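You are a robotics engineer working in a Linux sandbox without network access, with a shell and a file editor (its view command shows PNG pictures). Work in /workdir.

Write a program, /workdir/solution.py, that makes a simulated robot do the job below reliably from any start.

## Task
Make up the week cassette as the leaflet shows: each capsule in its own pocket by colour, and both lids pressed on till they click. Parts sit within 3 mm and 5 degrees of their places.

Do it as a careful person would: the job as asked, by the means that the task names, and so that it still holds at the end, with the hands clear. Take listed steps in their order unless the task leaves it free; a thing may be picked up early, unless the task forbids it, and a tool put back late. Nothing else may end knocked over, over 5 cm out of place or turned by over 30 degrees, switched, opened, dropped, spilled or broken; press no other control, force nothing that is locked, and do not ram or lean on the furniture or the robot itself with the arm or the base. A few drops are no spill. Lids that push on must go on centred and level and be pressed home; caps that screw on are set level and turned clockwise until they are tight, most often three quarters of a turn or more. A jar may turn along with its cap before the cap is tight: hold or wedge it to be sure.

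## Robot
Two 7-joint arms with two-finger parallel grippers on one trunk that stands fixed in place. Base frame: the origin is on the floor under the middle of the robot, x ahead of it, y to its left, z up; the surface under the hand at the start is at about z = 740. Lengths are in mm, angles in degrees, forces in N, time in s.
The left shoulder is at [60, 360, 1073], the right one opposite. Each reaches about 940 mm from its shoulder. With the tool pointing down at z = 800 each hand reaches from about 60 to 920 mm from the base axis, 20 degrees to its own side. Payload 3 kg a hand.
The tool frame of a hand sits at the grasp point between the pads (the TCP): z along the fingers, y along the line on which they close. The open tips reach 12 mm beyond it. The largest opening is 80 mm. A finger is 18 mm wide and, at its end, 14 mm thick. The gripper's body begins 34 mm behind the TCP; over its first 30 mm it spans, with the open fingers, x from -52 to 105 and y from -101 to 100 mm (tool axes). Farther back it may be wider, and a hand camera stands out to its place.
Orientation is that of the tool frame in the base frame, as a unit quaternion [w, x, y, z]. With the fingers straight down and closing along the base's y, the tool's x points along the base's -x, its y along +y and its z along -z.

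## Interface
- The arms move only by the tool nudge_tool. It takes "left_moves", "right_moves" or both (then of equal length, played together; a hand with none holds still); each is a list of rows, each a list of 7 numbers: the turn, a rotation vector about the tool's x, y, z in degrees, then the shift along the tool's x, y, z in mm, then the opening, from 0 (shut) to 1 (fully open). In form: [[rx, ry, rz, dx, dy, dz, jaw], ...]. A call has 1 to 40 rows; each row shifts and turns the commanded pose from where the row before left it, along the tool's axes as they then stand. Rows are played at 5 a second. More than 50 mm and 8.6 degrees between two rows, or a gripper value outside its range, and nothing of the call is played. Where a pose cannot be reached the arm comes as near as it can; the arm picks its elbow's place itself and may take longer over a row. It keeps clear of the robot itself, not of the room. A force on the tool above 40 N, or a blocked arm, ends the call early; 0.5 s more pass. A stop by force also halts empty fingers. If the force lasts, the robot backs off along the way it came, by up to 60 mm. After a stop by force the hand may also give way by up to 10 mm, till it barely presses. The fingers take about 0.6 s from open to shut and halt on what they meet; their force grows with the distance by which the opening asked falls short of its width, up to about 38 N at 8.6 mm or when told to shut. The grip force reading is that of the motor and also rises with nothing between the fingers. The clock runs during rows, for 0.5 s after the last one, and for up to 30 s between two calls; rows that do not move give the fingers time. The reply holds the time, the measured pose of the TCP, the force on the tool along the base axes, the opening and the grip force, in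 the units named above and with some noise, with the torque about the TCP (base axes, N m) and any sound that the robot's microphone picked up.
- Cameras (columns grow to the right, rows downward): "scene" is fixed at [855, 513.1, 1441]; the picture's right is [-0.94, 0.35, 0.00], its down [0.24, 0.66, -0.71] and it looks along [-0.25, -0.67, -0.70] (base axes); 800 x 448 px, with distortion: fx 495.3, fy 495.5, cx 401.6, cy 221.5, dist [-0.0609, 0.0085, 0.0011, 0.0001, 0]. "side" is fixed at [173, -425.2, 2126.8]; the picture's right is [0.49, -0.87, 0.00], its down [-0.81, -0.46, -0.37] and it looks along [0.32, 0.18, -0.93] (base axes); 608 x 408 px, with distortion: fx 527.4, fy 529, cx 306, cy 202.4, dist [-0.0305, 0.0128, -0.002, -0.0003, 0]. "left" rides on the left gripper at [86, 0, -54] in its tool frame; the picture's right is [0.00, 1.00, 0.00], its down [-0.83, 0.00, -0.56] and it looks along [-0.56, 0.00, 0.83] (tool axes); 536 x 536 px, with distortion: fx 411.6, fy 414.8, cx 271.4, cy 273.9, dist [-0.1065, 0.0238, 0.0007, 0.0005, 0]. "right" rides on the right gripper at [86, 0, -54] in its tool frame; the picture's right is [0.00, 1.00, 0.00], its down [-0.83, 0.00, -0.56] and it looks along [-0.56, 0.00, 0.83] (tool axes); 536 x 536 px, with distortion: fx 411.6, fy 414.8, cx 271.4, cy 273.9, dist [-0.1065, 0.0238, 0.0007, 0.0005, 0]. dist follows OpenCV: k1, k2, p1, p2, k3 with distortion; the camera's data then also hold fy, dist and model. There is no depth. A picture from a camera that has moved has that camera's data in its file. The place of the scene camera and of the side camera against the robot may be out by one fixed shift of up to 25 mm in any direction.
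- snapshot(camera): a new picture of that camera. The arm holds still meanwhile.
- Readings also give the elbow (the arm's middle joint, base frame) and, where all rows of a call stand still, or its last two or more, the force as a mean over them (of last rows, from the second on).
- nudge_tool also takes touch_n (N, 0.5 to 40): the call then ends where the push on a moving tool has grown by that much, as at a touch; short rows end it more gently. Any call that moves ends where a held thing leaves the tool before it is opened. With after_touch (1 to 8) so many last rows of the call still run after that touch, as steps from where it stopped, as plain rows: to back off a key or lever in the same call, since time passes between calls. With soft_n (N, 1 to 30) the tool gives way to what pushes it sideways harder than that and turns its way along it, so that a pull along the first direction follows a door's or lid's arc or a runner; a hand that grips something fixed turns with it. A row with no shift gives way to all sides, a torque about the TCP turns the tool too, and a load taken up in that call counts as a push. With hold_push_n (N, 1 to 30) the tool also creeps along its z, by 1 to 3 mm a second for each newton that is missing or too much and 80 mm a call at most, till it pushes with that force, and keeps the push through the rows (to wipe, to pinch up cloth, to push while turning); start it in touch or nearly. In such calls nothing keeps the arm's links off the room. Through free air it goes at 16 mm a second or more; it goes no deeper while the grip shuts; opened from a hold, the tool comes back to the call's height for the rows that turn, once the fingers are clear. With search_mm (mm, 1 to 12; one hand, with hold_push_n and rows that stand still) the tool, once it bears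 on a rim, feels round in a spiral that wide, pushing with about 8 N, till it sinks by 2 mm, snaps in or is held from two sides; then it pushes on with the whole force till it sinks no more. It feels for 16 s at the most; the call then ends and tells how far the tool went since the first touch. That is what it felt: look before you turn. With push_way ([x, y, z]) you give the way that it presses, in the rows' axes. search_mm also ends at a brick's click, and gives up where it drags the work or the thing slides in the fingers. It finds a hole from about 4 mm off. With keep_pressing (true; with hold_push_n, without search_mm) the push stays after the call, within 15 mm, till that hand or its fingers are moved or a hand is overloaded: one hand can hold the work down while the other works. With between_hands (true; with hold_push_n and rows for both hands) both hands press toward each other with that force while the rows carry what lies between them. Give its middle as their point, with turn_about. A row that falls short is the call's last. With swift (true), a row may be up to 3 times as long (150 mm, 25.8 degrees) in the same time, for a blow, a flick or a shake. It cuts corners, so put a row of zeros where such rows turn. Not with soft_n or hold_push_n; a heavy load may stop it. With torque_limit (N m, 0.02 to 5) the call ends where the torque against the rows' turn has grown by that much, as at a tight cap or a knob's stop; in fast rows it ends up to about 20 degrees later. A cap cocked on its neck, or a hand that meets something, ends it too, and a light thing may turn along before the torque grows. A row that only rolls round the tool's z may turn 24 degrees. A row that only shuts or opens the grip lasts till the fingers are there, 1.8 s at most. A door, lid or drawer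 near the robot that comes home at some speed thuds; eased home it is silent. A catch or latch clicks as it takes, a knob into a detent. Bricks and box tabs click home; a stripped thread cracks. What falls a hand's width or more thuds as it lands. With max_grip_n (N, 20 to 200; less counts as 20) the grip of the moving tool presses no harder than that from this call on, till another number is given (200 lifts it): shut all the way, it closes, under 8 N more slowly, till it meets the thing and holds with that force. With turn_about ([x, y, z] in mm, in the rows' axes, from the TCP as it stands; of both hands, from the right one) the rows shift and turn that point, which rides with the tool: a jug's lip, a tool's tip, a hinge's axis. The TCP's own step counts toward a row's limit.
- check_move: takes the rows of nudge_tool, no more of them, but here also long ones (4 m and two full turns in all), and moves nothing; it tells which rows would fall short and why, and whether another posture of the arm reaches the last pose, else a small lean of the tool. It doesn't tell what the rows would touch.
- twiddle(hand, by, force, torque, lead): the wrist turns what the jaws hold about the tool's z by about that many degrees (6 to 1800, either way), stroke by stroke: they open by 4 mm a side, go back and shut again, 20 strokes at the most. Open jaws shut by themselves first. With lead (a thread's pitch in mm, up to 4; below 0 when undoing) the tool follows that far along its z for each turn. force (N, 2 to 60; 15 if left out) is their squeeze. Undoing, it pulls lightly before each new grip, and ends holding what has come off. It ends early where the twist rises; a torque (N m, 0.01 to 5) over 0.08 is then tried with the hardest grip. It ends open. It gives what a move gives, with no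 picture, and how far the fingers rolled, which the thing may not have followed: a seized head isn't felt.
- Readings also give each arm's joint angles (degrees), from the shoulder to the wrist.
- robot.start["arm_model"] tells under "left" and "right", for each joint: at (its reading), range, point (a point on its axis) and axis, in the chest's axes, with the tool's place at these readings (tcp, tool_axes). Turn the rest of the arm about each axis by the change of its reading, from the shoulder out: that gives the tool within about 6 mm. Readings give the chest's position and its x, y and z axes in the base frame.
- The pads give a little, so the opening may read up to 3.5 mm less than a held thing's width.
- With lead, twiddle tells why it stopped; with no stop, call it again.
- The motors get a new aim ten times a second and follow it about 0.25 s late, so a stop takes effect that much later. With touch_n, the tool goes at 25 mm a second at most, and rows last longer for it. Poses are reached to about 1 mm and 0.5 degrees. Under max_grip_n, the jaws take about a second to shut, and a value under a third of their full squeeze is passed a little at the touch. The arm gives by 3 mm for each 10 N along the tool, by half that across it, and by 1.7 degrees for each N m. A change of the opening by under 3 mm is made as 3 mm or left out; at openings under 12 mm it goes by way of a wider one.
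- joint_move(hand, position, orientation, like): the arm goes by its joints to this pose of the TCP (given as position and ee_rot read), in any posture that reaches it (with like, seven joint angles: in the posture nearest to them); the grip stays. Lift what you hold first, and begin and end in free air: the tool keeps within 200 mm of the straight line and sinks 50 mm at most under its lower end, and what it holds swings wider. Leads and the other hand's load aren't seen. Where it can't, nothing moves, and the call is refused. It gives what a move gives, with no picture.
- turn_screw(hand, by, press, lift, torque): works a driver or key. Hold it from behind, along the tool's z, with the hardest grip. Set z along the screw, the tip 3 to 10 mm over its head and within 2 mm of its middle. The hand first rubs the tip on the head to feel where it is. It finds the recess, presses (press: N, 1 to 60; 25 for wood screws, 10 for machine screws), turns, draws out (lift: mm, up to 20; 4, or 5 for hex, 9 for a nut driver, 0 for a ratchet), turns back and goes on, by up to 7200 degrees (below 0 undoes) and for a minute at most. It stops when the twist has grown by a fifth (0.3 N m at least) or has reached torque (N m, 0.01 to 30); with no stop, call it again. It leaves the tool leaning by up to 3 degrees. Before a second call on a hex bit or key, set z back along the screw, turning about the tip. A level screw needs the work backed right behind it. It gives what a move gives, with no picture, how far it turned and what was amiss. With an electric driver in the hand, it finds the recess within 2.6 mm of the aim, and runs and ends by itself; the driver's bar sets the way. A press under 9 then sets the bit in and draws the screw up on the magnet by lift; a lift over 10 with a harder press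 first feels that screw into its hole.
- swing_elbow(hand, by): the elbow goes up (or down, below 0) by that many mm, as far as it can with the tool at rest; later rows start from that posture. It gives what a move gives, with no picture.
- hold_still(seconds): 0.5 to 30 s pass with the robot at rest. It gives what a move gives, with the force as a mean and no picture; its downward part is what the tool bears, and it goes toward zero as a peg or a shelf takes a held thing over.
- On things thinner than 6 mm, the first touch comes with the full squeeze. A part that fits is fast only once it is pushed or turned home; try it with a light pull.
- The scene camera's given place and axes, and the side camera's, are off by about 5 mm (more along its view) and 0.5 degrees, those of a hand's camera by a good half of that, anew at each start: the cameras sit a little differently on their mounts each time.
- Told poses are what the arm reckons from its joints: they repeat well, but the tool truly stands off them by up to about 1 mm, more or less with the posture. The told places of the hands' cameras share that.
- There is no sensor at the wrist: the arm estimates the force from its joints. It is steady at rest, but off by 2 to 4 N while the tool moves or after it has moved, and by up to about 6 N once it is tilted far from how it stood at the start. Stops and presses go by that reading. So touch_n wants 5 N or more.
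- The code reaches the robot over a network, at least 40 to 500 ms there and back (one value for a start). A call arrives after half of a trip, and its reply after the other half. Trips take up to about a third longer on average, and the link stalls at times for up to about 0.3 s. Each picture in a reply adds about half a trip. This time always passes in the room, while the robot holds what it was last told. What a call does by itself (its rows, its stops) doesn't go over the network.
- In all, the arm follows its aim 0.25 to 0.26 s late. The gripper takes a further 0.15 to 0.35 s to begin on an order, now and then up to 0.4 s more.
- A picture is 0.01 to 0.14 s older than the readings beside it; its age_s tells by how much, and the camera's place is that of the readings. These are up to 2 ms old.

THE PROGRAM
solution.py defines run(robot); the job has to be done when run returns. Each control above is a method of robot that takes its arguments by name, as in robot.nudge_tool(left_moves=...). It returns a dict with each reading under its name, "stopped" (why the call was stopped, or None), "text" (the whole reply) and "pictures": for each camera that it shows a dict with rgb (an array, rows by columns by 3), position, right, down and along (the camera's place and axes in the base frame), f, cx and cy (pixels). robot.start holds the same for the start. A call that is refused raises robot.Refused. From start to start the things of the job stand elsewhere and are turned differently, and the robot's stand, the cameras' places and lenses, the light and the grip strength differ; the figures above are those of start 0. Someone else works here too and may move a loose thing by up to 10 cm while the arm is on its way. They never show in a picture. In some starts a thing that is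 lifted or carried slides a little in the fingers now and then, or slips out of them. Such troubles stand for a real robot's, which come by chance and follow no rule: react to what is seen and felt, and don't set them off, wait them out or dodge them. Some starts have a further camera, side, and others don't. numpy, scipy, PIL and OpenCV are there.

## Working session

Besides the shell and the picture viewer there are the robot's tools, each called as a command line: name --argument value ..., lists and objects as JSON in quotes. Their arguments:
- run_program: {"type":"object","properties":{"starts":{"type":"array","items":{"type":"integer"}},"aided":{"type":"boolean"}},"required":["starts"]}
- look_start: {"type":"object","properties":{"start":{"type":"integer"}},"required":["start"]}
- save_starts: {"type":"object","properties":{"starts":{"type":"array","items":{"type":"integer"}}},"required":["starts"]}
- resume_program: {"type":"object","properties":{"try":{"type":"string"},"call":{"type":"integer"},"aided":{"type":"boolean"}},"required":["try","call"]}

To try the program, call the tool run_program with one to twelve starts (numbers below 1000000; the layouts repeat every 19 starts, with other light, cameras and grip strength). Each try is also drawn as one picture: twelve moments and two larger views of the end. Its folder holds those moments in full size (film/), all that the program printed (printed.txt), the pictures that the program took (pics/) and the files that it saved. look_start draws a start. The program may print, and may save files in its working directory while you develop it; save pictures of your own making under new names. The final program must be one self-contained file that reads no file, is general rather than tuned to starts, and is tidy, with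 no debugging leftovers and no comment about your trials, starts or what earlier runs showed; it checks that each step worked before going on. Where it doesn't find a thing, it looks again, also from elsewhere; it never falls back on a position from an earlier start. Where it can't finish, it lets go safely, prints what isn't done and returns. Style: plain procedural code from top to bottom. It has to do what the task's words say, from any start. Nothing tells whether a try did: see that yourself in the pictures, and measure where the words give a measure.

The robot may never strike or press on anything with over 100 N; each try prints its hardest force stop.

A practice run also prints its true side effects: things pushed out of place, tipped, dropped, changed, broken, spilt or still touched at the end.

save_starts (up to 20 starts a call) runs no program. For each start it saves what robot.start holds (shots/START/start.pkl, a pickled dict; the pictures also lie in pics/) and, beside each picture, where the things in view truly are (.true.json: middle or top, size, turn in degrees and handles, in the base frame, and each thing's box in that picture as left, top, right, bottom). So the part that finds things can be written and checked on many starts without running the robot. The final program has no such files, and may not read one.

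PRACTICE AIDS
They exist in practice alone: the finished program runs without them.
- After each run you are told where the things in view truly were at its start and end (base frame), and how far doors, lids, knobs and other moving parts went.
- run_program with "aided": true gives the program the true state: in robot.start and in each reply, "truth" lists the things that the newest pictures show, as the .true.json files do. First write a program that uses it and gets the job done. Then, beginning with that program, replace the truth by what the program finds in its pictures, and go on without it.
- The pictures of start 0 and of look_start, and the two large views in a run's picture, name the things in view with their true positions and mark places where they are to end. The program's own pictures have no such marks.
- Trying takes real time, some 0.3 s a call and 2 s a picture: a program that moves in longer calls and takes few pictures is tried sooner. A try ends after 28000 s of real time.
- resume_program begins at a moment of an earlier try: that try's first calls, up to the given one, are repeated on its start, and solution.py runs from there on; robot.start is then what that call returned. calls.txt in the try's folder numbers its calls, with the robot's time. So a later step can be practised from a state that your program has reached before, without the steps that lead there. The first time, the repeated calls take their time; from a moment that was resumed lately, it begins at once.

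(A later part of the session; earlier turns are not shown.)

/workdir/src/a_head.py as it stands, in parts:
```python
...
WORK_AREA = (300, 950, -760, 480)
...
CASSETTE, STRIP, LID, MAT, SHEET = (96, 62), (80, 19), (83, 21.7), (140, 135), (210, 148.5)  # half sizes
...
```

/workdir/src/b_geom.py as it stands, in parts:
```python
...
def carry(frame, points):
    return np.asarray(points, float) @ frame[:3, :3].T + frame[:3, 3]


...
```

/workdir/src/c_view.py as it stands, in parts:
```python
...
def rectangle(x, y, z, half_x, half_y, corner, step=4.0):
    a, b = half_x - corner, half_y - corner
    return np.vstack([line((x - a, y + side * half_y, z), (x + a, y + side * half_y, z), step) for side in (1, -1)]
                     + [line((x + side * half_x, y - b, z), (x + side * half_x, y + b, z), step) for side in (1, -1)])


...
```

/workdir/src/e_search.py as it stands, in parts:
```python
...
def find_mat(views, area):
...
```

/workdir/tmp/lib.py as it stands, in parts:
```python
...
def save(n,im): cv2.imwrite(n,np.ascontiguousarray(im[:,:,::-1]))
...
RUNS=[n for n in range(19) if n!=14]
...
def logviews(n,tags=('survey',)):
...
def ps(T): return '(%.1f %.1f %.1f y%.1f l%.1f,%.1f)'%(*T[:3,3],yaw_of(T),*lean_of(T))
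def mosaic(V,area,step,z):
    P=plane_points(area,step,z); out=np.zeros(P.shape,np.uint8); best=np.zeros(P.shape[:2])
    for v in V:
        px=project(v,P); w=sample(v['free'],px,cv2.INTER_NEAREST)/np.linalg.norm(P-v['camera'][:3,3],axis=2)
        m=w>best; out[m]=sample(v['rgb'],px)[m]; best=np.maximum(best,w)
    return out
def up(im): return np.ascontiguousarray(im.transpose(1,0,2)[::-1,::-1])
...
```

```bash
cd /workdir && cat src/g_survey.py src/h_parts.py
```

```text
# ---------------------------------------------------------------- keeping track of the things

def area_around(point, half):
    return (max(point[0] - half, WORK_AREA[0] - 60), point[0] + half, point[1] - half, point[1] + half)


def overhead(work, hand, point, height, yaw=0.0):
    """A pose from which the camera looks steeply down on a point, drawn in to where the arm reaches."""
    frame = pose((point[0], point[1], TABLE + height), yaw) @ pose(lean=(0, 15))
    for _ in range(60):
        if strain(work, hand, frame) < 8:
            break
        frame = shifted(frame, -10 * outward(work, hand, frame))
    return frame


def look_around(work, hand, point, round_number):
    """Three views of the surroundings of a point; later rounds look from other sides."""
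    views = []
    yaw = (0, -50, 50)[round_number % 3]
    for offset in ((-60, 90), (-60, -90), (60, 0)):
        travel(work, hand, overhead(work, hand, carry(pose(point, yaw), (*offset, 0)), 225, yaw))
        views.append(look(work, hand))
    return views


def survey(work, round_number):
    """Views of the whole table; the first ones also tell how each camera sits on its hand."""
    views = []
    shift, yaw = ((0, 0), (35, -25), (-35, 25))[round_number % 3]
    for hand, places in (("left", ((450, 260), (680, 280), (640, 120))),
                         ("right", ((450, -560), (680, -560), (680, -290), (680, -20), (450, -20), (450, -290)))):
        pictures, mounts = [], []
        work["opening"][hand] = 80
        for x, y in places:
            travel(work, hand, overhead(work, hand, (x, y + shift), 225, yaw))
            play(work, hand, [[0] * 6])
            pictures.append(work["robot"].snapshot(camera=hand)["pictures"][hand])
            mounts.append(inverse(hand_pose(work, hand)) @ camera_pose(pictures[-1]))
        if hand not in work["mount"]:
            told = pose(np.mean([mount[:3, 3] for mount in mounts], axis=0))
            told[:3, :3] = Rotation.from_matrix([mount[:3, :3] for mount in mounts]).mean().as_matrix()
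            mount, share = find_mount(pictures, told, grip_width(work, hand))
            LOG('mount', hand, (mount - told)[:3, 3], share)  #DBG
            if share < 0.7:
                continue
            work["told"][hand], work["mount"][hand] = told, mount
        for picture in pictures:
            view = make_view(picture, camera_pose(picture) @ inverse(work["told"][hand]), work["mount"][hand])
            KEEP(work, hand, picture, view)  #DBG
            views.append(hiding_fingers(view, grip_width(work, hand)))
    return views


def read_leaflet(work):
    for middle in (-170, -280, -60):
        views = []
        for y in (middle + 60, middle - 60):
            travel(work, "right", pose((690, y, TABLE + 250), lean=(0, -20)))
            views.append(look(work, "right"))
        sheet = find_sheet(*views)
        found = None if sheet is None else read_drawing(views, sheet)
        if found:
            work["sheet"], work["plan"] = found
            LOG('leaflet', work["sheet"][:2, 3], work["plan"])  #DBG
            return True
    return False


def footprints(work, lids=True):
    """Pose and half size of the cassette and of the loose strips and lids."""
    things = [(strip, (STRIP[0] + 8, STRIP[1])) for strip in work["strips"].values()]
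    things += [(lid, LID) for lid in work["lids"] if lids]
    return things + ([] if work["cassette"] is None else [(work["cassette"], CASSETTE)])


def note_parts(work, views, area):
    """Take note of the cassette, the mat and the loose strips and lids that these views show."""
    for key, found in (("cassette", find_cassette(views, area, work["seated"])), ("mat", find_mat(views, area))):
        if found is not None:
            work[key] = found
    if len(work["seated"]) < len(ROWS):
        work["strips"].update({name: strip for name, strip in find_strips(views, area).items()
                               if name not in work["seated"]})
    if len(work["closed"]) < len(ROWS):
        lids = find_lids(views, area, footprints(work, lids=False))
        lids += [old for old in work["lids"] if all(box_distance(lid, LID, old[:3, 3]) > 10 for lid in lids)]
        work["lids"] = lids[:len(ROWS) - len(work["closed"])]
    LOG('parts', PS(work["cassette"]), 'mat', PS(work["mat"]), *[k[0] + PS(s) for k, s in work["strips"].items()], *map(PS, work["lids"]))  #DBG


def floor_under(work, point):
    on_mat = work["mat"] is not None and box_distance(work["mat"], MAT, point) < 0
    return TABLE + MAT_FLOOR * on_mat


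def is_gone(view, capsule):
    """Whether a view shows a capsule's place clearly, and no capsule there."""
    point = capsule["pose"][:3, 3]
    ring = point + rectangle(0, 0, 0, 18, 18, 4, 8.0)[:, :3]
    if unit(view["camera"][:3, 3] - point)[2] < 0.77 or not is_free(view, project(view, ring)).all():
        return False
    return fit_outline([view], capsule_outline, capsule["pose"], (3, 3, 0.1, 0.01, 0.1, 8), (3, 2, 1.5))[1] < 0.8


def note_capsules(work, views):
    """Bring the list of loose capsules up to date with what these views show."""
    seen = []
    for view in views:
        eye = view["camera"][:3, 3]
        middle = eye + view["camera"][:3, 2] * (TABLE - eye[2]) / view["camera"][2, 2]
        area = area_around(middle, 0.85 * (eye[2] - TABLE))
        for capsule in find_capsules(view, area, TABLE + 7):
            place = capsule["pose"][:3, 3]
            printed = work["sheet"] is not None and carry(inverse(work["sheet"]), place)[2] < 5
            if not printed and all(box_distance(frame, half, place) > 2 for frame, half in footprints(work)):
                place += (place - eye) * (floor_under(work, place) + CAPSULE_RADIUS - place[2]) / (place[2] - eye[2])
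                seen.append((np.linalg.norm(place - eye), capsule))
    older = [old for old in work["capsules"] if not any(is_gone(view, old) for view in views)]
    work["capsules"] = apart([capsule for _, capsule in sorted(seen, key=lambda pair: pair[0])] + older)


def track_cassette(work, views):
    """Refit the cassette where it was last seen.  False if these views don't show it there."""
    def outline(eye):
        return cassette_outline(eye, work["seated"])

    frame, share, shown = fit_outline(views, outline, work["cassette"], (3, 3, 0.7, 0.2, 0.2, 2), (4, 2, 1.2, 1))
    LOG('cassette', PS(frame), round(share, 2), round(shown, 2), TRUE(work, 'cassette', frame))  #DBG
    if share < 0.55 or shown < 0.1:
        return False
    work["cassette"] = pose(frame[:3, 3], yaw_of(frame))
    return True


def find_cassette_again(work, hand, held=None):
    """Look for the cassette around its last place; held: the corners of what the hand holds, in its frame."""
    for round_number in range(3):
        views = look_around(work, hand, work["cassette"][:3, 3], round_number)
        if held is not None:
            views = [hiding(view, carry(view["hand"], held)) for view in views]
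        frame = find_cassette(views, area_around(work["cassette"][:3, 3], 280), work["seated"])
        LOG('cassette again', PS(frame))  #DBG
        if frame is not None:
            work["cassette"] = pose(frame[:3, 3], yaw_of(frame))
            return True
    return False


def take_stock(work, round_number):
    """Survey the table.  Tells whether all that is still needed was seen."""
    views = survey(work, round_number)
    if len(work["mount"]) < len(SIDES):
        return False
    if work["plan"] is None and not read_leaflet(work):
        return False
    note_parts(work, views, WORK_AREA)
    note_capsules(work, views)
    LOG('capsules', *[c["colour"][0:3] + str(c["pose"][:2, 3].round().astype(int)) for c in work["capsules"]])  #DBG
    wanted = [colour for name in ROWS for index, colour in enumerate(work["plan"][name])
              if (name, index) not in work["filled"]]
    loose = [capsule["colour"] for capsule in work["capsules"]]
    return (work["cassette"] is not None and work["mat"] is not None
            and len(work["strips"]) + len(work["seated"]) == len(work["lids"]) + len(work["closed"]) == len(ROWS)
            and all(loose.count(colour) >= wanted.count(colour) for colour in wanted))


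# ---------------------------------------------------------------- strips and lids

def view_part(work, hand, part, outline, yaw):
    """Two close views of a loose strip or lid along the given yaw.  Returns its pose, or None, and the first view."""
    views = []
    for back, height in ((45, 100), (12, 45)):
        travel(work, hand, pose(part[:3, 3], yaw) @ pose((-back, 0, height)))
        views.append(look(work, hand))
        part, share, shown = fit_outline(views, outline, part, (3, 3, 2, 1, 1, 3), (4, 2, 1.2, 1))
        LOG('part', PS(part), round(share, 2), round(shown, 2), TRUE(work, 'strip', part))  #DBG
        if share < 0.6 or shown < 0.4:
            return None, views[0]
    return part, views[0]


def easiest(work, hand, frame):
    """Of a pose and the same turned by half a turn, the one that suits the arm better."""
    return min((frame, frame @ pose(yaw=180)), key=lambda option: strain(work, hand, raised(option, 15)))


def grasp_part(work, hand, grasp, opening, width):
    """Close the fingers at the grasp pose and lift.  Tells whether they hold something of that width."""
    set_fingers(work, hand, opening)
    move(work, hand, raised(grasp, 22))
    if not settle(work, hand, raised(grasp, 22), 0.6):
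        return False
    lower(work, hand, hand_pose(work, hand)[2, 3] - grasp[2, 3], 5)
    if hand_pose(work, hand)[2, 3] > grasp[2, 3] + 3.5:
        return False
    LOG('grasp', PS(inverse(grasp) @ hand_pose(work, hand)))  #DBG
    if abs(set_fingers(work, hand, 0) - width) < 3 and rise(work, hand, TABLE + 65):
        return abs(grip_width(work, hand) - width) < 3
    LOG('width', grip_width(work, hand))  #DBG
    set_fingers(work, hand, opening)
    return False


def fit_held(views, outline, held):
    """The pose in the hand of the strip or lid that it holds."""
    frame, share, _ = fit_outline([from_hand(view) for view in views], outline, held, (2, 0.5, 2, 1, 3, 1), (4, 2, 1, 0.8))
    LOG('held', PS(frame), round(share, 2))  #DBG
    return frame if share > 0.5 else held


def put_back(work, hand, grasp, opening):
    """Set what the hand holds down where it was taken from."""
    if grip_width(work, hand) > 3:
        rise(work, hand, TABLE + 70)
        move(work, hand, raised(grasp, TABLE + 70 - grasp[2, 3]))
        lower(work, hand, hand_pose(work, hand)[2, 3] - grasp[2, 3] + 1, 10)
    set_fingers(work, hand, opening)
    rise(work, hand, TABLE + 70)


def strip_sits(work, hand, name):
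    """Look whether a strip lies in its bay; if it lies anywhere else near by, note where."""
    seat = work["cassette"] @ seat_of(name)
    travel(work, hand, easiest(work, hand, raised(seat, 105)) @ pose((-35, 0, 0)))
    views = [look(work, hand)]
    strip, share, _ = fit_outline(views, strip_outline, seat, (3, 3, 4, 3, 3, 2), (4, 2, 1.2, 1))
    work["seated"].add(name)
    if share > 0.6 and strip_colour(views, strip) == name and track_cassette(work, views):
        error = inverse(work["cassette"] @ seat_of(name)) @ strip
        LOG('sits', PS(error), round(share, 2))  #DBG
        if np.abs(error[:3, 3]).max() < 2.2 and gap(np.eye(4), error)[1] < 2:
            work["strips"].pop(name, None)
            return True
        work["strips"][name] = strip
    work["seated"].remove(name)
    return False


def lower_strip(work, hand, name, held):
    """Carry the held strip to its bay and lower it in.  Tells whether it went down to the bay's floor."""
    def over_bay(height):
        return raised(work["cassette"] @ seat_of(name), height) @ inverse(held)

    def body():
        return carry(held, grid((-90, 82), (-20.5, 20.5), (0.5, -STRIP_HEIGHT)))

    for attempt in range(4):
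        views = []
        aside = work["cassette"][:3, 1] * np.sign(ROWS[name]) * 55
        for goal in (shifted(over_bay(60), aside) @ pose((-20, 0, 0)), over_bay(30) @ pose((-15, 0, 0))):
            rise(work, hand, goal[2, 3])
            if not move(work, hand, goal) or grip_width(work, hand) < 30:
                return False
            view = look(work, hand)
            held = fit_held([view], strip_outline, held)
            views.append(hiding(view, carry(view["hand"], body())))
        if not track_cassette(work, views):
            if not find_cassette_again(work, hand, body()):
                return False
            continue
        move(work, hand, over_bay(12))
        if not settle(work, hand, over_bay(12), 0.45) or grip_width(work, hand) < 30:
            continue
        if feel_down(work, hand, over_bay(0), 2.5, 7):
            return True
    return False


def seat_strip(work, name, hand="right"):
    for attempt in range(6):
        work["opening"][hand] = 60
        near = easiest(work, hand, work["strips"][name])
        strip, view = view_part(work, hand, near, strip_outline, yaw_of(near))
        tab = None if strip is None or strip_colour([view], strip) != name else has_tab(view, strip)
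        if tab is None:
            note_parts(work, look_around(work, hand, near[:3, 3], attempt), area_around(near[:3, 3], 300))
            continue
        strip = work["strips"][name] = strip if tab else strip @ pose(yaw=180)
        seat = work["cassette"] @ seat_of(name)
        grip = min((pose((0, 0, 4.5), yaw) for yaw in (0, 180)),
                   key=lambda grip: strain(work, hand, strip @ grip) + strain(work, hand, seat @ grip))
        if abs(wrap(yaw_of(strip @ grip) - yaw_of(near))) > 90:
            strip, _ = view_part(work, hand, strip, strip_outline, yaw_of(strip @ grip))
        if strip is None or not grasp_part(work, hand, strip @ grip, 43, 2 * STRIP[1]):
            continue
        if not lower_strip(work, hand, name, inverse(grip)):
            work["strips"][name] = strip if grip_width(work, hand) > 30 else hand_pose(work, hand) @ inverse(grip)
            work["strips"][name][2, 3] = strip[2, 3]
            put_back(work, hand, strip @ grip, 43)
            continue
        set_fingers(work, hand, 43)
        work["strips"][name] = seat
        if strip_sits(work, hand, name):
            return True
    return False


def press_lid(work, hand, name, held):
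    """Carry the held lid over its strip, set it on and press.  Tells whether it clicked."""
    held = fit_held([look(work, hand)], lid_outline, held)
    for attempt in range(5):
        def over_strip(height):
            return raised(strip, LID_SEAT + height) @ pose(yaw=flip) @ inverse(held)

        strip = work["cassette"] @ seat_of(name)
        flip = min((0, 180), key=lambda yaw: strain(work, hand, strip @ pose((0, 0, 17), yaw)))
        rise(work, hand, over_strip(30)[2, 3])
        if not move(work, hand, over_strip(50) @ pose((-15, 0, 0))) or grip_width(work, hand) < 8:
            return False
        view = look(work, hand)
        handle = carry(held, grid((-18, 18), (-7, 7), (0, HANDLE_HEIGHT)))
        through = [hiding(view, carry(view["hand"], handle))]
        if not track_cassette(work, through):
            if not find_cassette_again(work, hand, handle):
                return False
            continue
        strip, share, _ = fit_outline(through, strip_outline, work["cassette"] @ seat_of(name),
                                      (0.7, 0.7, 0.3, 0.1, 0.1, 0.5), (1.2, 1, 0.8))
        LOG('strip under lid', PS(inverse(work["cassette"] @ seat_of(name)) @ strip), round(share, 2))  #DBG
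        strip = pose(strip[:3, 3], yaw_of(strip))
        if not move(work, hand, over_strip(20)) or grip_width(work, hand) < 8:
            return False
        held = fit_held([view, look(work, hand)], lid_outline, held)
        move(work, hand, over_strip(10))
        if not settle(work, hand, over_strip(10), 0.4) or grip_width(work, hand) < 8:
            continue
        for force in (7, 18, 28, 38):
            lower(work, hand, hand_pose(work, hand)[2, 3] - over_strip(-2 - 0.7 * force)[2, 3], 50, force)
            height = hand_pose(work, hand)[2, 3] - over_strip(0)[2, 3]
            LOG('pressed', force, PS(inverse(over_strip(0)) @ hand_pose(work, hand)), work["reading"][hand + "_force"], work["reading"].get("heard"))  #DBG
            if work["reading"].get("heard"):
                return True
            if height > 4 and force > 7:
                break
    return False


def close_strip(work, name, hand="right"):
    for attempt in range(6):
        if not work["lids"]:
            take_stock(work, attempt)
            continue
        work["opening"][hand] = 44
        work["lids"].sort(key=lambda lid: strain(work, hand, easiest(work, hand, lid)) + lid[0, 3] / 100)
        near = easiest(work, hand, work["lids"].pop(0))
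        lid, _ = view_part(work, hand, near, lid_outline, yaw_of(near))
        if lid is None:
            note_parts(work, look_around(work, hand, near[:3, 3], attempt), area_around(near[:3, 3], 300))
            continue
        grip = pose((-np.clip(work["mount"][hand][0, 3] + LID[0] + 4, 0, 6), 0, FINGER_TIP + 2.5))
        if grasp_part(work, hand, lid @ grip, 24, 12) and press_lid(work, hand, name, inverse(grip)):
            set_fingers(work, hand, 24)
            rise(work, hand, TABLE + 90)
            work["closed"].add(name)
            return True
        if grip_width(work, hand) < 3:
            lid = hand_pose(work, hand)
        put_back(work, hand, lid @ grip, 24)
        note_parts(work, look_around(work, hand, lid[:3, 3], attempt), area_around(lid[:3, 3], 300))
    return False
```

```bash
cd /workdir && cat src/i_caps.py src/j_run.py src/z_debug.py; cat tmp/lib.py tmp/dev.py tmp/ed.py tmp/build.py tmp/d1.py
```

```text
# ---------------------------------------------------------------- capsules

def capsule_distance(frame, points):
    """How far points lie from a capsule's skin, seen from above."""
    return box_distance(frame, (CAPSULE_CORE, 0), points) - CAPSULE_RADIUS


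def ground_height(work, points, skip, margin=1.0):
    """The height of the highest thing at or right beside each point; the capsule skip is left out."""
    height = np.full(points.shape[:-1], TABLE)
    if work["mat"] is not None:
        distance = box_distance(work["mat"], np.subtract(MAT, 10), points) - 10
        height[distance < margin] = TABLE + RIM_HEIGHT
        height[distance < -RIM_WIDTH - margin] = TABLE + MAT_FLOOR
    boxes = footprints(work) + [(work["cassette"] @ seat_of(name), STRIP) for name in work["seated"]]
    boxes += [(raised(lid, HANDLE_HEIGHT), (16, 6)) for lid in work["lids"]]
    for frame, half in boxes:
        height = np.maximum(height, np.where(box_distance(frame, half, points) < margin, frame[2, 3], 0))
    for other in work["capsules"]:
        if other is not skip:
            near = capsule_distance(other["pose"], points) < margin
            height = np.maximum(height, np.where(near, other["pose"][2, 3] + CAPSULE_RADIUS, 0))
    return height


def finger_soles(shut, opening):
    """Points of the fingers' ends on their way between two openings, in the frame of the hand."""
    reach = np.linspace(shut / 2, opening / 2 + FINGER_THICKNESS, 9)
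    return grid(np.linspace(-0.5, 0.5, 5) * FINGER_WIDTH, np.concatenate([reach, -reach]), -FINGER_TIP)


def plan_grasp(work, hand, capsule, near_yaw=None):
    """The best way to take a capsule, by its sides or else by its ends, past the rim and its neighbours.

    Returns its cost, the hand's pose, the opening and how far the tips reach under the capsule's middle.
    """
    centre, options = capsule["pose"][:3, 3], []
    for turn, turn_cost in ((0, 0), (15, 0.7), (-15, 0.7), (30, 2.5), (-30, 2.5), (90, 3), (75, 5), (-75, 5)):
        extent = 2 * (CAPSULE_RADIUS + CAPSULE_CORE * abs(np.sin(np.radians(turn))))
        for yaw in yaw_of(capsule["pose"]) + turn + np.array([0, 180]):
            if near_yaw is not None and abs(wrap(yaw - near_yaw)) > 20:
                continue
            for lean in leanings(work, hand, capsule["pose"]):
                frame = pose(centre, yaw, lean) @ pose((0, 0, FINGER_TIP))
                cost = turn_cost + strain(work, hand, raised(frame, -3))
                if cost == np.inf:
                    continue
                for play_room in (4.5, 2.5):
                    shifts = grid((0, 3, -3, 6, -6), (0, play_room - 2, 2 - play_room), 0)
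                    opening = extent + 2 * play_room
                    soles = carry(frame, finger_soles(extent, opening) + shifts[:, None])
                    options.append((cost + (4.5 - play_room) / 2, frame, opening, shifts, soles))
    if not options:
        return np.inf, None, 0, 0
    soles = np.array([option[4] for option in options])
    depths = np.minimum((soles[..., 2] - ground_height(work, soles, capsule)).min(axis=2) - 0.9, 4.0)
    costs = np.array([cost + shifts[:, 0] ** 2 / 12 + np.abs(shifts[:, 1]) / 3 for cost, _, _, shifts, _ in options])
    costs += 2.5 * np.maximum(3.6 - depths, 0) ** 2
    best, place = np.unravel_index(np.argmin(costs), costs.shape)
    _, frame, opening, shifts, _ = options[best]
    depth = depths[best, place]
    return costs[best, place], frame @ pose(shifts[place] - depth * UP), opening, depth


def plan_release(work, hand, held, place, yaws):
    """The cost and the pose of a hand that holds the capsule over a place, along one of the yaws, tips just clear."""
    options = []
    for yaw in yaws:
        for lean in leanings(work, hand, place):
            frame = pose((0, 0, 0), yaw - yaw_of(held), lean)
            lowest = carry(frame, finger_soles(0, 34))[:, 2].min()
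            frame[:3, 3] = place[:3, 3] - carry(frame, held[:3, 3]) * (1, 1, 0) - lowest * UP
            options.append((strain(work, hand, frame), frame))
    return min(options, key=lambda option: option[0])


def pocket_pose(work, name, index):
    return work["cassette"] @ seat_of(name) @ pose((POCKETS[index], 0, 0), 90)


def plan_filling(work, hand, held, name, index):
    pocket = raised(pocket_pose(work, name, index), 1.5)
    return plan_release(work, hand, held, pocket, yaw_of(pocket) + np.array([0, 180]))


def forget(work, capsule):
    work["capsules"] = [other for other in work["capsules"] if other is not capsule]


def pick_capsule(work, hand, capsule):
    """Take a capsule up.  Returns its pose in the hand, or None."""
    _, grasp, opening, _ = plan_grasp(work, hand, capsule)
    work["opening"][hand] = 40
    travel(work, hand, raised(grasp, 70))
    first = look(work, hand)
    mat, share, shown = fit_outline(hue_only([first]), mat_outline, work["mat"], (2, 2, 0.1, 0.02, 0.02, 0.5), (4, 2, 1.5))
    if share > 0.5:
        work["mat"] = mat
    note_capsules(work, [first])
    alike = [other for other in work["capsules"] if other["colour"] == capsule["colour"]
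             and np.linalg.norm(other["pose"][:2, 3] - capsule["pose"][:2, 3]) < 12]
    if not alike:
        LOG('capsule not there', PS(capsule["pose"]))  #DBG
        return None
    capsule = alike[0]
    _, grasp, opening, depth = plan_grasp(work, hand, capsule)
    if grasp is None:
        return None
    work["opening"][hand] = opening
    move(work, hand, raised(grasp, 70), raised(grasp, 24))
    second = look(work, hand)
    frame, share, _ = fit_outline([first, second], capsule_outline, capsule["pose"], (3, 3, 1, 0.01, 3, 8), (3, 1.5, 1))
    LOG('capsule', hand, capsule["colour"], PS(frame), round(share, 2), TRUE(work, 'capsule', frame))  #DBG
    if share < 0.7:
        forget(work, capsule)
        return None
    if abs(frame[2, 3] - capsule["pose"][2, 3]) < 1.3:
        frame[2, 3] = capsule["pose"][2, 3]
        frame, _, _ = fit_outline([second], capsule_outline, frame, (3, 3, 0.01, 0.01, 0.01, 8), (1.5, 1))
    capsule["pose"] = frame
    _, grasp, opening, depth = plan_grasp(work, hand, capsule, yaw_of(grasp))
    if depth < 1.8: LOG('  SHALLOW', depth)  #DBG
    if grasp is None or depth < 1.8:
        return None
    LOG('  grasp', PS(inverse(frame) @ grasp), 'open', round(opening, 1), 'depth', round(depth, 1))  #DBG
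    work["opening"][hand] = opening
    move(work, hand, raised(grasp, 13))
    if not settle(work, hand, raised(grasp, 13), 0.7):
        return None
    lower(work, hand, hand_pose(work, hand)[2, 3] - grasp[2, 3], 5)
    held = inverse(hand_pose(work, hand)) @ frame
    width = set_fingers(work, hand, 0) if FINGER_TIP + held[2, 3] > 1.2 else 0
    LOG('  held', PS(held), width)  #DBG
    if not (6.5 < width < 27 and rise(work, hand, TABLE + 55) and grip_width(work, hand) > 6.5):
        set_fingers(work, hand, opening)
        return None
    forget(work, capsule)
    yaw = 0.0 if grip_width(work, hand) < 13 else wrap(yaw_of(held), 180)
    return pose((held[0, 3], 0, held[2, 3]), yaw, lean_of(held))


def holds_capsule(work, hand):
    return work["opening"][hand] == 0 and grip_width(work, hand) > 6.5


def let_go(work, hand):
    set_fingers(work, hand, grip_width(work, hand) + 9)


def lay_down(work, hand, held, colour):
    """Lay the held capsule on a free place that both arms reach with ease."""
    spots = grid(np.arange(430, 700, 10), np.arange(-120, 200, 10), 0)
    around = ground_height(work, spots[:, None] + grid(*[np.arange(-32, 33, 4)] * 2, 0), None, 3.0)
    reach = np.max([np.linalg.norm((spots - shoulder)[:, :2], axis=1) for shoulder in work["shoulder"].values()], axis=0)
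    costs = np.linalg.norm((spots - hand_pose(work, hand)[:3, 3])[:, :2], axis=1) + 10 * np.maximum(reach - 735, 0)
    best = np.argmin(costs + 1e4 * (np.ptp(around, axis=1) > 0) + 1e4 * (around[:, 0] > TABLE + MAT_FLOOR))
    place = pose(spots[best] + around[best, 0] * UP)
    _, goal = plan_release(work, hand, held, place, np.arange(-20, 21, 10))
    goal = raised(goal, max(0.9, place[2, 3] + CAPSULE_RADIUS + 0.2 - (goal @ held)[2, 3]))
    if move(work, hand, raised(goal, TABLE + 55 - goal[2, 3]), raised(goal, 13)) and holds_capsule(work, hand):
        lower(work, hand, hand_pose(work, hand)[2, 3] - goal[2, 3], 5)
        frame = hand_pose(work, hand) @ held
        work["capsules"].append({"pose": pose((*frame[:2, 3], place[2, 3] + CAPSULE_RADIUS), yaw_of(frame)),
                                 "colour": colour})
    let_go(work, hand)
    rise(work, hand, TABLE + 70)


def drop_in(work, hand, held, name, index):
    """Carry the held capsule to its pocket and let it go there.  Tells whether it got so far."""
    for attempt in range(3):
        _, goal = plan_filling(work, hand, held, name, index)
        if goal is None or not move(work, hand, raised(goal, 22)) or not holds_capsule(work, hand):
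            return False
        view = look(work, hand)
        if not track_cassette(work, [hiding(view, carry(view["hand"] @ held, grid((-16, 16), (-6, 6), (-6, 6))))]):
            if not find_cassette_again(work, hand):
                return False
            continue
        frame, share, _ = fit_outline([from_hand(dict(view, free=view["whole"]))], capsule_outline, held,
                                      (3, 0.3, 0.7, 0.01, 3, 3), (3.5, 2, 1))
        LOG('  in hand', PS(frame), round(share, 2))  #DBG
        if share > 0.7:
            held = frame
        cost, goal = plan_filling(work, hand, held, name, index)
        if cost == np.inf:
            return False
        move(work, hand, raised(goal, 7))
        if settle(work, hand, raised(goal, 7), 0.9) and holds_capsule(work, hand):
            lower(work, hand, hand_pose(work, hand)[2, 3] - goal[2, 3], 4)
            let_go(work, hand)
            return True
    return False


def pocket_content(work, view, name, index):
    """The colour of the capsule that lies in a pocket, "empty", or None where that is not clear."""
    pocket = pocket_pose(work, name, index)
    inside = colour_at([view], carry(pocket, grid(np.arange(-6, 7, 2), (-2, -1, 0, 1, 2), CAPSULE_SEAT + 2)))
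    ground = colour_at([view], carry(pocket, grid(np.arange(-10, 11, 4), (-11, 11), 0)))
    if inside is None or ground is None:
        return None
    frame, share, _ = fit_outline([view], capsule_outline, raised(pocket, CAPSULE_SEAT), (2, 1, 0.1, 0.01, 2, 5), (3, 1.5, 1))
    LOG('  pocket', name, index, inside.round(), ground.round(), capsule_colour(inside, ground), PS(inverse(pocket) @ frame), round(share, 2), REL(work, pocket))  #DBG
    tint = np.log(inside / ground)
    return "empty" if np.ptp(tint) < 0.2 else capsule_colour(inside, ground)


def choose_capsule(work, name, index):
    """The hand and the capsule to go on with, and whether that hand also reaches the pocket."""
    filling = {hand: plan_filling(work, hand, pose((0, 0, -9)), name, index)[0] for hand in SIDES}
    options = []
    for capsule in work["capsules"]:
        if capsule["colour"] == work["plan"][name][index]:
            place = capsule["pose"][:3, 3]
            for hand in SIDES:
                direct = filling[hand] <= max(5, min(filling.values()))
                cost = plan_grasp(work, hand, capsule)[0] + (filling[hand] if direct else 12) + 2 * (hand != work["busy"])
                cost += max(0, box_distance(work["mat"], MAT, place) - 150) / 5
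                cost += sum(6 for other, miss in work["misses"] if other == hand and np.linalg.norm(miss - place) < 10)
                if cost < np.inf:
                    options.append((cost, hand, capsule, direct))
    return min(options, key=lambda option: option[0])[1:] if options else None


def fill_pocket(work, name, index):
    colour, surveys = work["plan"][name][index], 0
    for attempt in range(10):
        choice = choose_capsule(work, name, index)
        if choice is None:
            if surveys == 3:
                break
            take_stock(work, surveys)
            surveys += 1
            continue
        hand, capsule, direct = choice
        held = pick_capsule(work, hand, capsule)
        if held is None:
            work["misses"].append((hand, capsule["pose"][:3, 3]))
            continue
        if direct and drop_in(work, hand, held, name, index):
            rise(work, hand, TABLE + 100)
            view = look(work, hand)
            if track_cassette(work, [view]) and pocket_content(work, view, name, index) == colour:
                work["filled"].add((name, index))
                return True
            work["filled"].add((name, index)); return True  #DBG
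        elif holds_capsule(work, hand):
            lay_down(work, hand, held, colour)
        else:
            note_capsules(work, look_around(work, hand, hand_pose(work, hand)[:3, 3], attempt))
    return False


# ---------------------------------------------------------------- the job

def make_up(work):
    """Do the leaflet's steps in their order.  Returns what is left undone."""
    for round_number in range(3):
        if take_stock(work, round_number):
            break
    if work["plan"] is None or work["cassette"] is None or work["mat"] is None:
        return ["anything: the leaflet, the cassette or the mat was not found"]
    for name in ROWS:
        LOG('=== strip', name, work["reading"]["time_s"])  #DBG
        if name not in work["strips"] or not seat_strip(work, name):
            return [f"the {name} strip and all steps after it"]
    undone = []
    for name in ROWS:
        for index in range(len(POCKETS)):
            LOG('=== pocket', name, index, work["reading"]["time_s"])  #DBG
            if not fill_pocket(work, name, index):
                undone.append(f"{name} pocket {index + 1}")
    if undone:
        return undone + ["the lids"]
    LOG('=== lids', work["reading"]["time_s"])  #DBG
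    return [f"the {name} lid" for name in ROWS if not close_strip(work, name)]


def run(robot):
    start = robot.start
    chest = np.array(start["chest position"])
    work = {"robot": robot, "reading": start, "busy": None, "opening": dict.fromkeys(SIDES, 80.0),
            "shoulder": {hand: chest + start["arm_model"][hand]["point"][0] for hand in SIDES},
            "told": {}, "mount": {}, "sheet": None, "plan": None, "cassette": None, "mat": None,
            "strips": {}, "lids": [], "capsules": [], "misses": [],
            "seated": set(), "filled": set(), "closed": set()}
    HOOK(work)  #DBG
    park(work, "right")
    undone = make_up(work)
    for hand in SIDES:
        park(work, hand)
    print("Not done: " + ", ".join(undone) if undone else "The cassette is made up and both lids have clicked.")
import pickle  #DBG
np.set_printoptions(suppress=True, precision=2, linewidth=170)  #DBG
DBS = {'n': 0, 'truth': []}  #DBG
def LOG(*a, end='\n'): print(*a, end=end, file=open('log.txt', 'a'))  #DBG
def PS(T): return 'None' if T is None else '(%.1f %.1f %.1f y%.1f l%.1f,%.1f)' % (*T[:3, 3], yaw_of(T), *lean_of(T))  #DBG
def HOOK(work):  #DBG
    robot = work['robot']; snap = robot.snapshot  #DBG
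    def snapshot(**k):  #DBG
        r = snap(**k); DBS['truth'] = r.get('truth') or []; return r  #DBG
    import types; work['robot'] = types.SimpleNamespace(snapshot=snapshot, nudge_tool=robot.nudge_tool, Refused=robot.Refused, start=robot.start, check_move=robot.check_move)  #DBG
def TRUE(work, name, T):  #DBG
    c = [t for t in DBS['truth'] if name in t['name']]  #DBG
    if not c: return ''  #DBG
    t = min(c, key=lambda t: np.linalg.norm(np.array(t['centre'][:2]) - T[:2, 3]))  #DBG
    return 'T[%d %d %d y%d t%d]' % (*t['centre'], t['yaw'], t['tilt'])  #DBG
def KEEP(work, hand, picture, view):  #DBG
    DBS['n'] += 1; LOG('   #%d' % DBS['n'], end=' ')  #DBG
    state = {k: work[k] for k in ('cassette', 'mat', 'strips', 'lids', 'seated', 'sheet', 'mount', 'told', 'filled', 'capsules', 'closed', 'opening')}  #DBG
    with open('views.pkl', 'ab') as f: pickle.dump(dict(n=DBS['n'], hand=hand, H=view['hand'], width=grip_width(work, hand), truth=DBS['truth'], state=state, pic={k: v for k, v in picture.items() if k != 'rgb'}, png=cv2.imencode('.png', np.asarray(picture['rgb']))[1]), f)  #DBG
def REL(work, pocket):  #DBG
    c = [t for t in DBS['truth'] if 'capsule' in t['name'] and np.linalg.norm(np.array(t['centre'][:2]) - pocket[:2, 3]) < 11]; k = [t for t in DBS['truth'] if 'cassette' in t['name']]  #DBG
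    if not c or not k: return 'R[]'  #DBG
    p = carry(inverse(pocket), c[0]['centre']); return 'R[%.1f %.1f z%d yaw %d]' % (p[0], p[1], c[0]['centre'][2], wrap(c[0]['yaw'] - k[0]['yaw'] - 90, 180))  #DBG
import glob,pickle,json,os,sys,time
for _f in sorted(glob.glob('/workdir/src/*.py')): exec(compile(open(_f).read(),_f,'exec'))
np.set_printoptions(suppress=True,precision=2,linewidth=170)
def save(n,im): cv2.imwrite(n,np.ascontiguousarray(im[:,:,::-1]))
def told_tool(r,h):
    q=r[h+'_ee_rot']; T=pose(r[h+'_position']); T[:3,:3]=Rotation.from_quat([*q[1:],q[0]]).as_matrix(); return T@TOOL_AXES
def loadlog(n):
    return pickle.load(open(f'/workdir/runs/00{5 if n<10 else 6}_start{n}/log.pkl','rb'))
RUNS=[n for n in range(19) if n!=14]
def meanpose(Ts):
    T=pose(np.mean([t[:3,3] for t in Ts],0)); T[:3,:3]=Rotation.from_matrix([t[:3,:3] for t in Ts]).mean().as_matrix(); return T
def loadpic(f):
    p=json.load(open(f[:-4]+'.json')); p={k:(np.array(v) if isinstance(v,list) else v) for k,v in p.items()}; p['rgb']=cv2.imread(f)[:,:,::-1].copy(); return p
def overlay(view,items,sc=2,gamma=.7,mask=True):
    im=(255*(view["rgb"]/260.)**gamma).astype(np.uint8)
    if mask: im[view['free']==0,2]=200
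    im=cv2.resize(im,None,fx=sc,fy=sc,interpolation=cv2.INTER_CUBIC)
    for P,col in items:
        for uv in project(view,P): cv2.circle(im,tuple(int(round(v*16)) for v in (uv+.5)*sc-.5),16,col,-1,cv2.LINE_AA,4)
    return im[::-1,::-1]
def opts(view,outline,T): return carry(T,outline(carry(inverse(T),view['camera'][:3,3]))[:,:3])
SC=[]
def logviews(n,tags=('survey',)):
    G=loadlog(n); M=pickle.load(open('/workdir/tmp/mounts.pkl','rb')); V=[]
    for e in G['log']:
        if e['tag'] in tags:
            told,mount=M[n,e['hand']]; V.append(hiding_fingers(make_view(e['pic'],camera_pose(e['pic'])@inverse(told),mount),e['r'][e['hand']+'_width']))
    T={}
    for e in [G['start']]+G['log']:
        for t in e['truth']: T[t['name'],tuple(t['centre'])]=t
    return V,list(T.values())
def ps(T): return '(%.1f %.1f %.1f y%.1f l%.1f,%.1f)'%(*T[:3,3],yaw_of(T),*lean_of(T))
def mosaic(V,area,step,z):
    P=plane_points(area,step,z); out=np.zeros(P.shape,np.uint8); best=np.zeros(P.shape[:2])
    for v in V:
        px=project(v,P); w=sample(v['free'],px,cv2.INTER_NEAREST)/np.linalg.norm(P-v['camera'][:3,3],axis=2)
        m=w>best; out[m]=sample(v['rgb'],px)[m]; best=np.maximum(best,w)
    return out
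def up(im): return np.ascontiguousarray(im.transpose(1,0,2)[::-1,::-1])
def loadviews(run):
    out={}
    f=open(sorted(glob.glob(f'/workdir/runs/{run}*/views.pkl')+glob.glob(f'/workdir/runs/{run}/views.pkl'),key=len)[0],'rb')
    while True:
        try: e=pickle.load(f)
        except EOFError: break
        out[e['n']]=e
    return out
def mkview(e):
    pic=dict(e['pic'],rgb=cv2.imdecode(e['png'],cv2.IMREAD_COLOR))
    v=make_view(pic,e['H'],e['state']['mount'][e['hand']])
    return dict(hiding_fingers(v,e['width']),whole=v['free'])
# usage: dev.py RUN VIEW driver.py  -> solution.py that resumes with the state of that view; prints the call number
import sys,base64,subprocess
exec(open('/workdir/tmp/lib.py').read())
run,n,drv=sys.argv[1],int(sys.argv[2]),sys.argv[3]
e=loadviews(run)[n]; st=dict(e['state'])
calls=[l.split()[0] for l in open(f'/workdir/runs/{run}/calls.txt') if 'snapshot' in l]
def lit(o):
    if isinstance(o,np.ndarray): return 'np.array(%r)'%o.tolist()
    if isinstance(o,dict): return '{'+','.join(f'{k!r}:{lit(v)}' for k,v in o.items())+'}'
    if isinstance(o,(list,tuple)): return ('[%s]' if isinstance(o,list) else '(%s,)')%','.join(map(lit,o))
    return repr(o) if not isinstance(o,np.generic) else repr(o.item())
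subprocess.run(['python3','/workdir/tmp/build.py','debug'])
open('/workdir/solution.py','a').write(f'''

def run(robot):
    work = dict(robot=robot, reading=robot.start, busy={e['hand']!r}, opening={{h: robot.start[h + '_width'] for h in SIDES}}, capsules=[], misses=[], closed=set(),
                shoulder={{h: np.array([60., 360. * SIDES[h], 1073.]) for h in SIDES}},
                plan={{'morning': 'green red green red green white white'.split(), 'evening': 'black white black red black green black'.split()}})
    work.update({lit(st)})
    HOOK(work)
    drive(work, {e['hand']!r})

'''+open(drv).read())
print('resume',run,'call',calls[n-1],'hand',e['hand'])
def sub(f,a,b,cnt=1):
    f='/workdir/src/'+f+'.py'; s=open(f).read(); assert s.count(a)>=1,(f,a); open(f,'w').write(s.replace(a,b,cnt))
def cut(f,start,end,new):
    f='/workdir/src/'+f+'.py'; s=open(f).read(); i=s.index(start); j=s.index(end,i) if end else len(s); open(f,'w').write(s[:i]+new+s[j:])
import sys,glob
debug='debug' in sys.argv
out=[a for a in sys.argv[1:] if a.endswith('.py')]
txt=''.join(open(f).read() for f in sorted(glob.glob('/workdir/src/*.py')))
if not debug: txt=''.join(l for l in txt.splitlines(True) if not l.rstrip().endswith('#DBG'))
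while '\n\n\n\n' in txt: txt=txt.replace('\n\n\n\n','\n\n\n')
open(out[0] if out else '/workdir/solution.py','w').write(txt.rstrip()+'\n')
def measure(work, hand, name, index):
    pocket = pocket_pose(work, name, index)
    travel(work, hand, easiest(work, hand, pocket) @ pose((35, 0, 40)))
    view = look(work, hand); track_cassette(work, [view]); pocket = pocket_pose(work, name, index)
    frame, share, _ = fit_outline([view], capsule_outline, raised(pocket, CAPSULE_SEAT), (2, 1, 0.1, 0.01, 0.01, 0.01), (3, 1.5, 1))
    s = capsule_skew(view, frame); print('skew', s, PS(inverse(pocket) @ frame), REL(work, pocket)); return s

def drive(work, hand):
    name, index = 'morning', 1
    s = measure(work, hand, name, index)
    set_fingers(work, hand, 0)
    for k in range(3):
        pocket = pocket_pose(work, name, index)
        sides = [(pocket @ pose(yaw=yaw), side) for yaw in (0, 180) for side in (1, -1)]
        goals = [(f @ pose((0, 5.5 * side, -3), 0, (-20 * side, 0)) @ pose((0, -14 * side, FINGER_TIP)), -side * f[:3, 1]) for f, side in sides]
        goal, way = min(goals, key=lambda g: strain(work, hand, g[0]))
        travel(work, hand, raised(goal, 9)); settle(work, hand, raised(goal, 9), 0.5)
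        lower(work, hand, 13, 13, 7)
        print('touch', PS(inverse(goal) @ hand_pose(work, hand)), work['reading'][hand + '_force'])
        step = (hand_pose(work, hand) @ TOOL_AXES)[:3, :3].T
        play(work, hand, [[0, 0, 0, *(step @ -UP)]] * 1 + [[0, 0, 0, *(step @ way)]] * 4)
        print('after', PS(inverse(goal) @ hand_pose(work, hand)), work['reading'][hand + '_force'])
        s = measure(work, hand, name, index)
        if abs(s) < 2: break
```

```bash
cd /workdir && cat > tmp/m1.py <<'E'
exec(open('/workdir/tmp/lib.py').read())
for n in RUNS:
    V,T=logviews(n)
    m=find_mat(V,WORK_AREA)
    t=[x for x in T if 'mat' in x['name'] or 'tray' in x['name']]
    print(n,ps(m) if m is not None else None,[(x['name'],x['centre'],x.get('size'),x['yaw']) for x in t])
E
python3 tmp/m1.py; ls runs
```

```text
0 (680.2 76.4 748.2 y-0.5 l-0.0,-0.0) []
1 (671.1 196.6 748.1 y2.7 l-0.0,-0.0) []
2 (660.6 144.2 748.2 y5.1 l0.0,0.0) []
3 (668.4 93.3 747.9 y0.3 l-0.0,0.0) []
4 (677.1 180.7 748.0 y-0.3 l0.0,-0.0) []
5 (716.3 225.8 748.5 y-0.0 l-0.0,-0.0) []
6 (715.0 74.4 748.1 y0.0 l-0.0,-0.0) []
7 (668.9 195.9 748.1 y4.1 l0.0,0.0) []
8 (663.9 124.1 748.2 y-0.1 l-0.0,-0.0) []
9 (665.5 73.6 748.2 y-0.1 l-0.0,0.0) []
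10 (672.9 152.5 748.4 y179.0 l0.0,-0.0) []
11 (720.0 64.8 747.9 y0.6 l-0.0,0.0) []
12 (664.3 24.7 748.2 y0.2 l-0.0,0.0) []
13 (664.7 124.5 748.1 y-0.2 l0.0,0.0) []
15 (728.9 194.8 748.1 y179.1 l0.0,-0.0) []
16 (674.8 168.9 748.3 y177.9 l-0.0,-0.0) []
17 (710.0 141.8 748.0 y177.5 l-0.0,0.0) []
18 (713.3 74.2 748.0 y-0.1 l-0.0,0.0) []
002_start0
003_start0
004_start0
005_start0
005_start1
005_start2
005_start3
005_start4
005_start5
005_start6
005_start7
005_start8
005_start9
006_start10
006_start11
006_start12
006_start13
006_start14
006_start15
006_start16
006_start17
006_start18
007_start3
008_start0
008_start1
008_start14
008_start18
008_start5
008_start9
009_start3
010_start3
011_start3
012_start3
```

```bash
cd /workdir && cat > tmp/m2.py <<'E'
exec(open('/workdir/tmp/lib.py').read())
ims=[]
for n in (0,2,5,9,11,15):
    V,T=logviews(n)
    m=find_mat(V,WORK_AREA)
    cx,cy=m[:2,3]
    area=(cx-170,cx+170,cy-170,cy+170)
    im=mosaic(V,area,0.7,748.0)
    im=(255*(im/255.)**.7).astype(np.uint8)
    e=carry(m,rectangle(0,0,0,*MAT,16,10)[:,:3])
    for p in e: cv2.circle(im,(int((p[0]-area[0])/.7),int((p[1]-area[2])/.7)),1,(255,0,0),-1)
    ims.append(up(im)[:485,:485])
save('/workdir/tmp/o.png',np.vstack([np.hstack(ims[:3]),np.hstack(ims[3:])]))
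E
python3 tmp/m2.py
```

```text
(no output)
```

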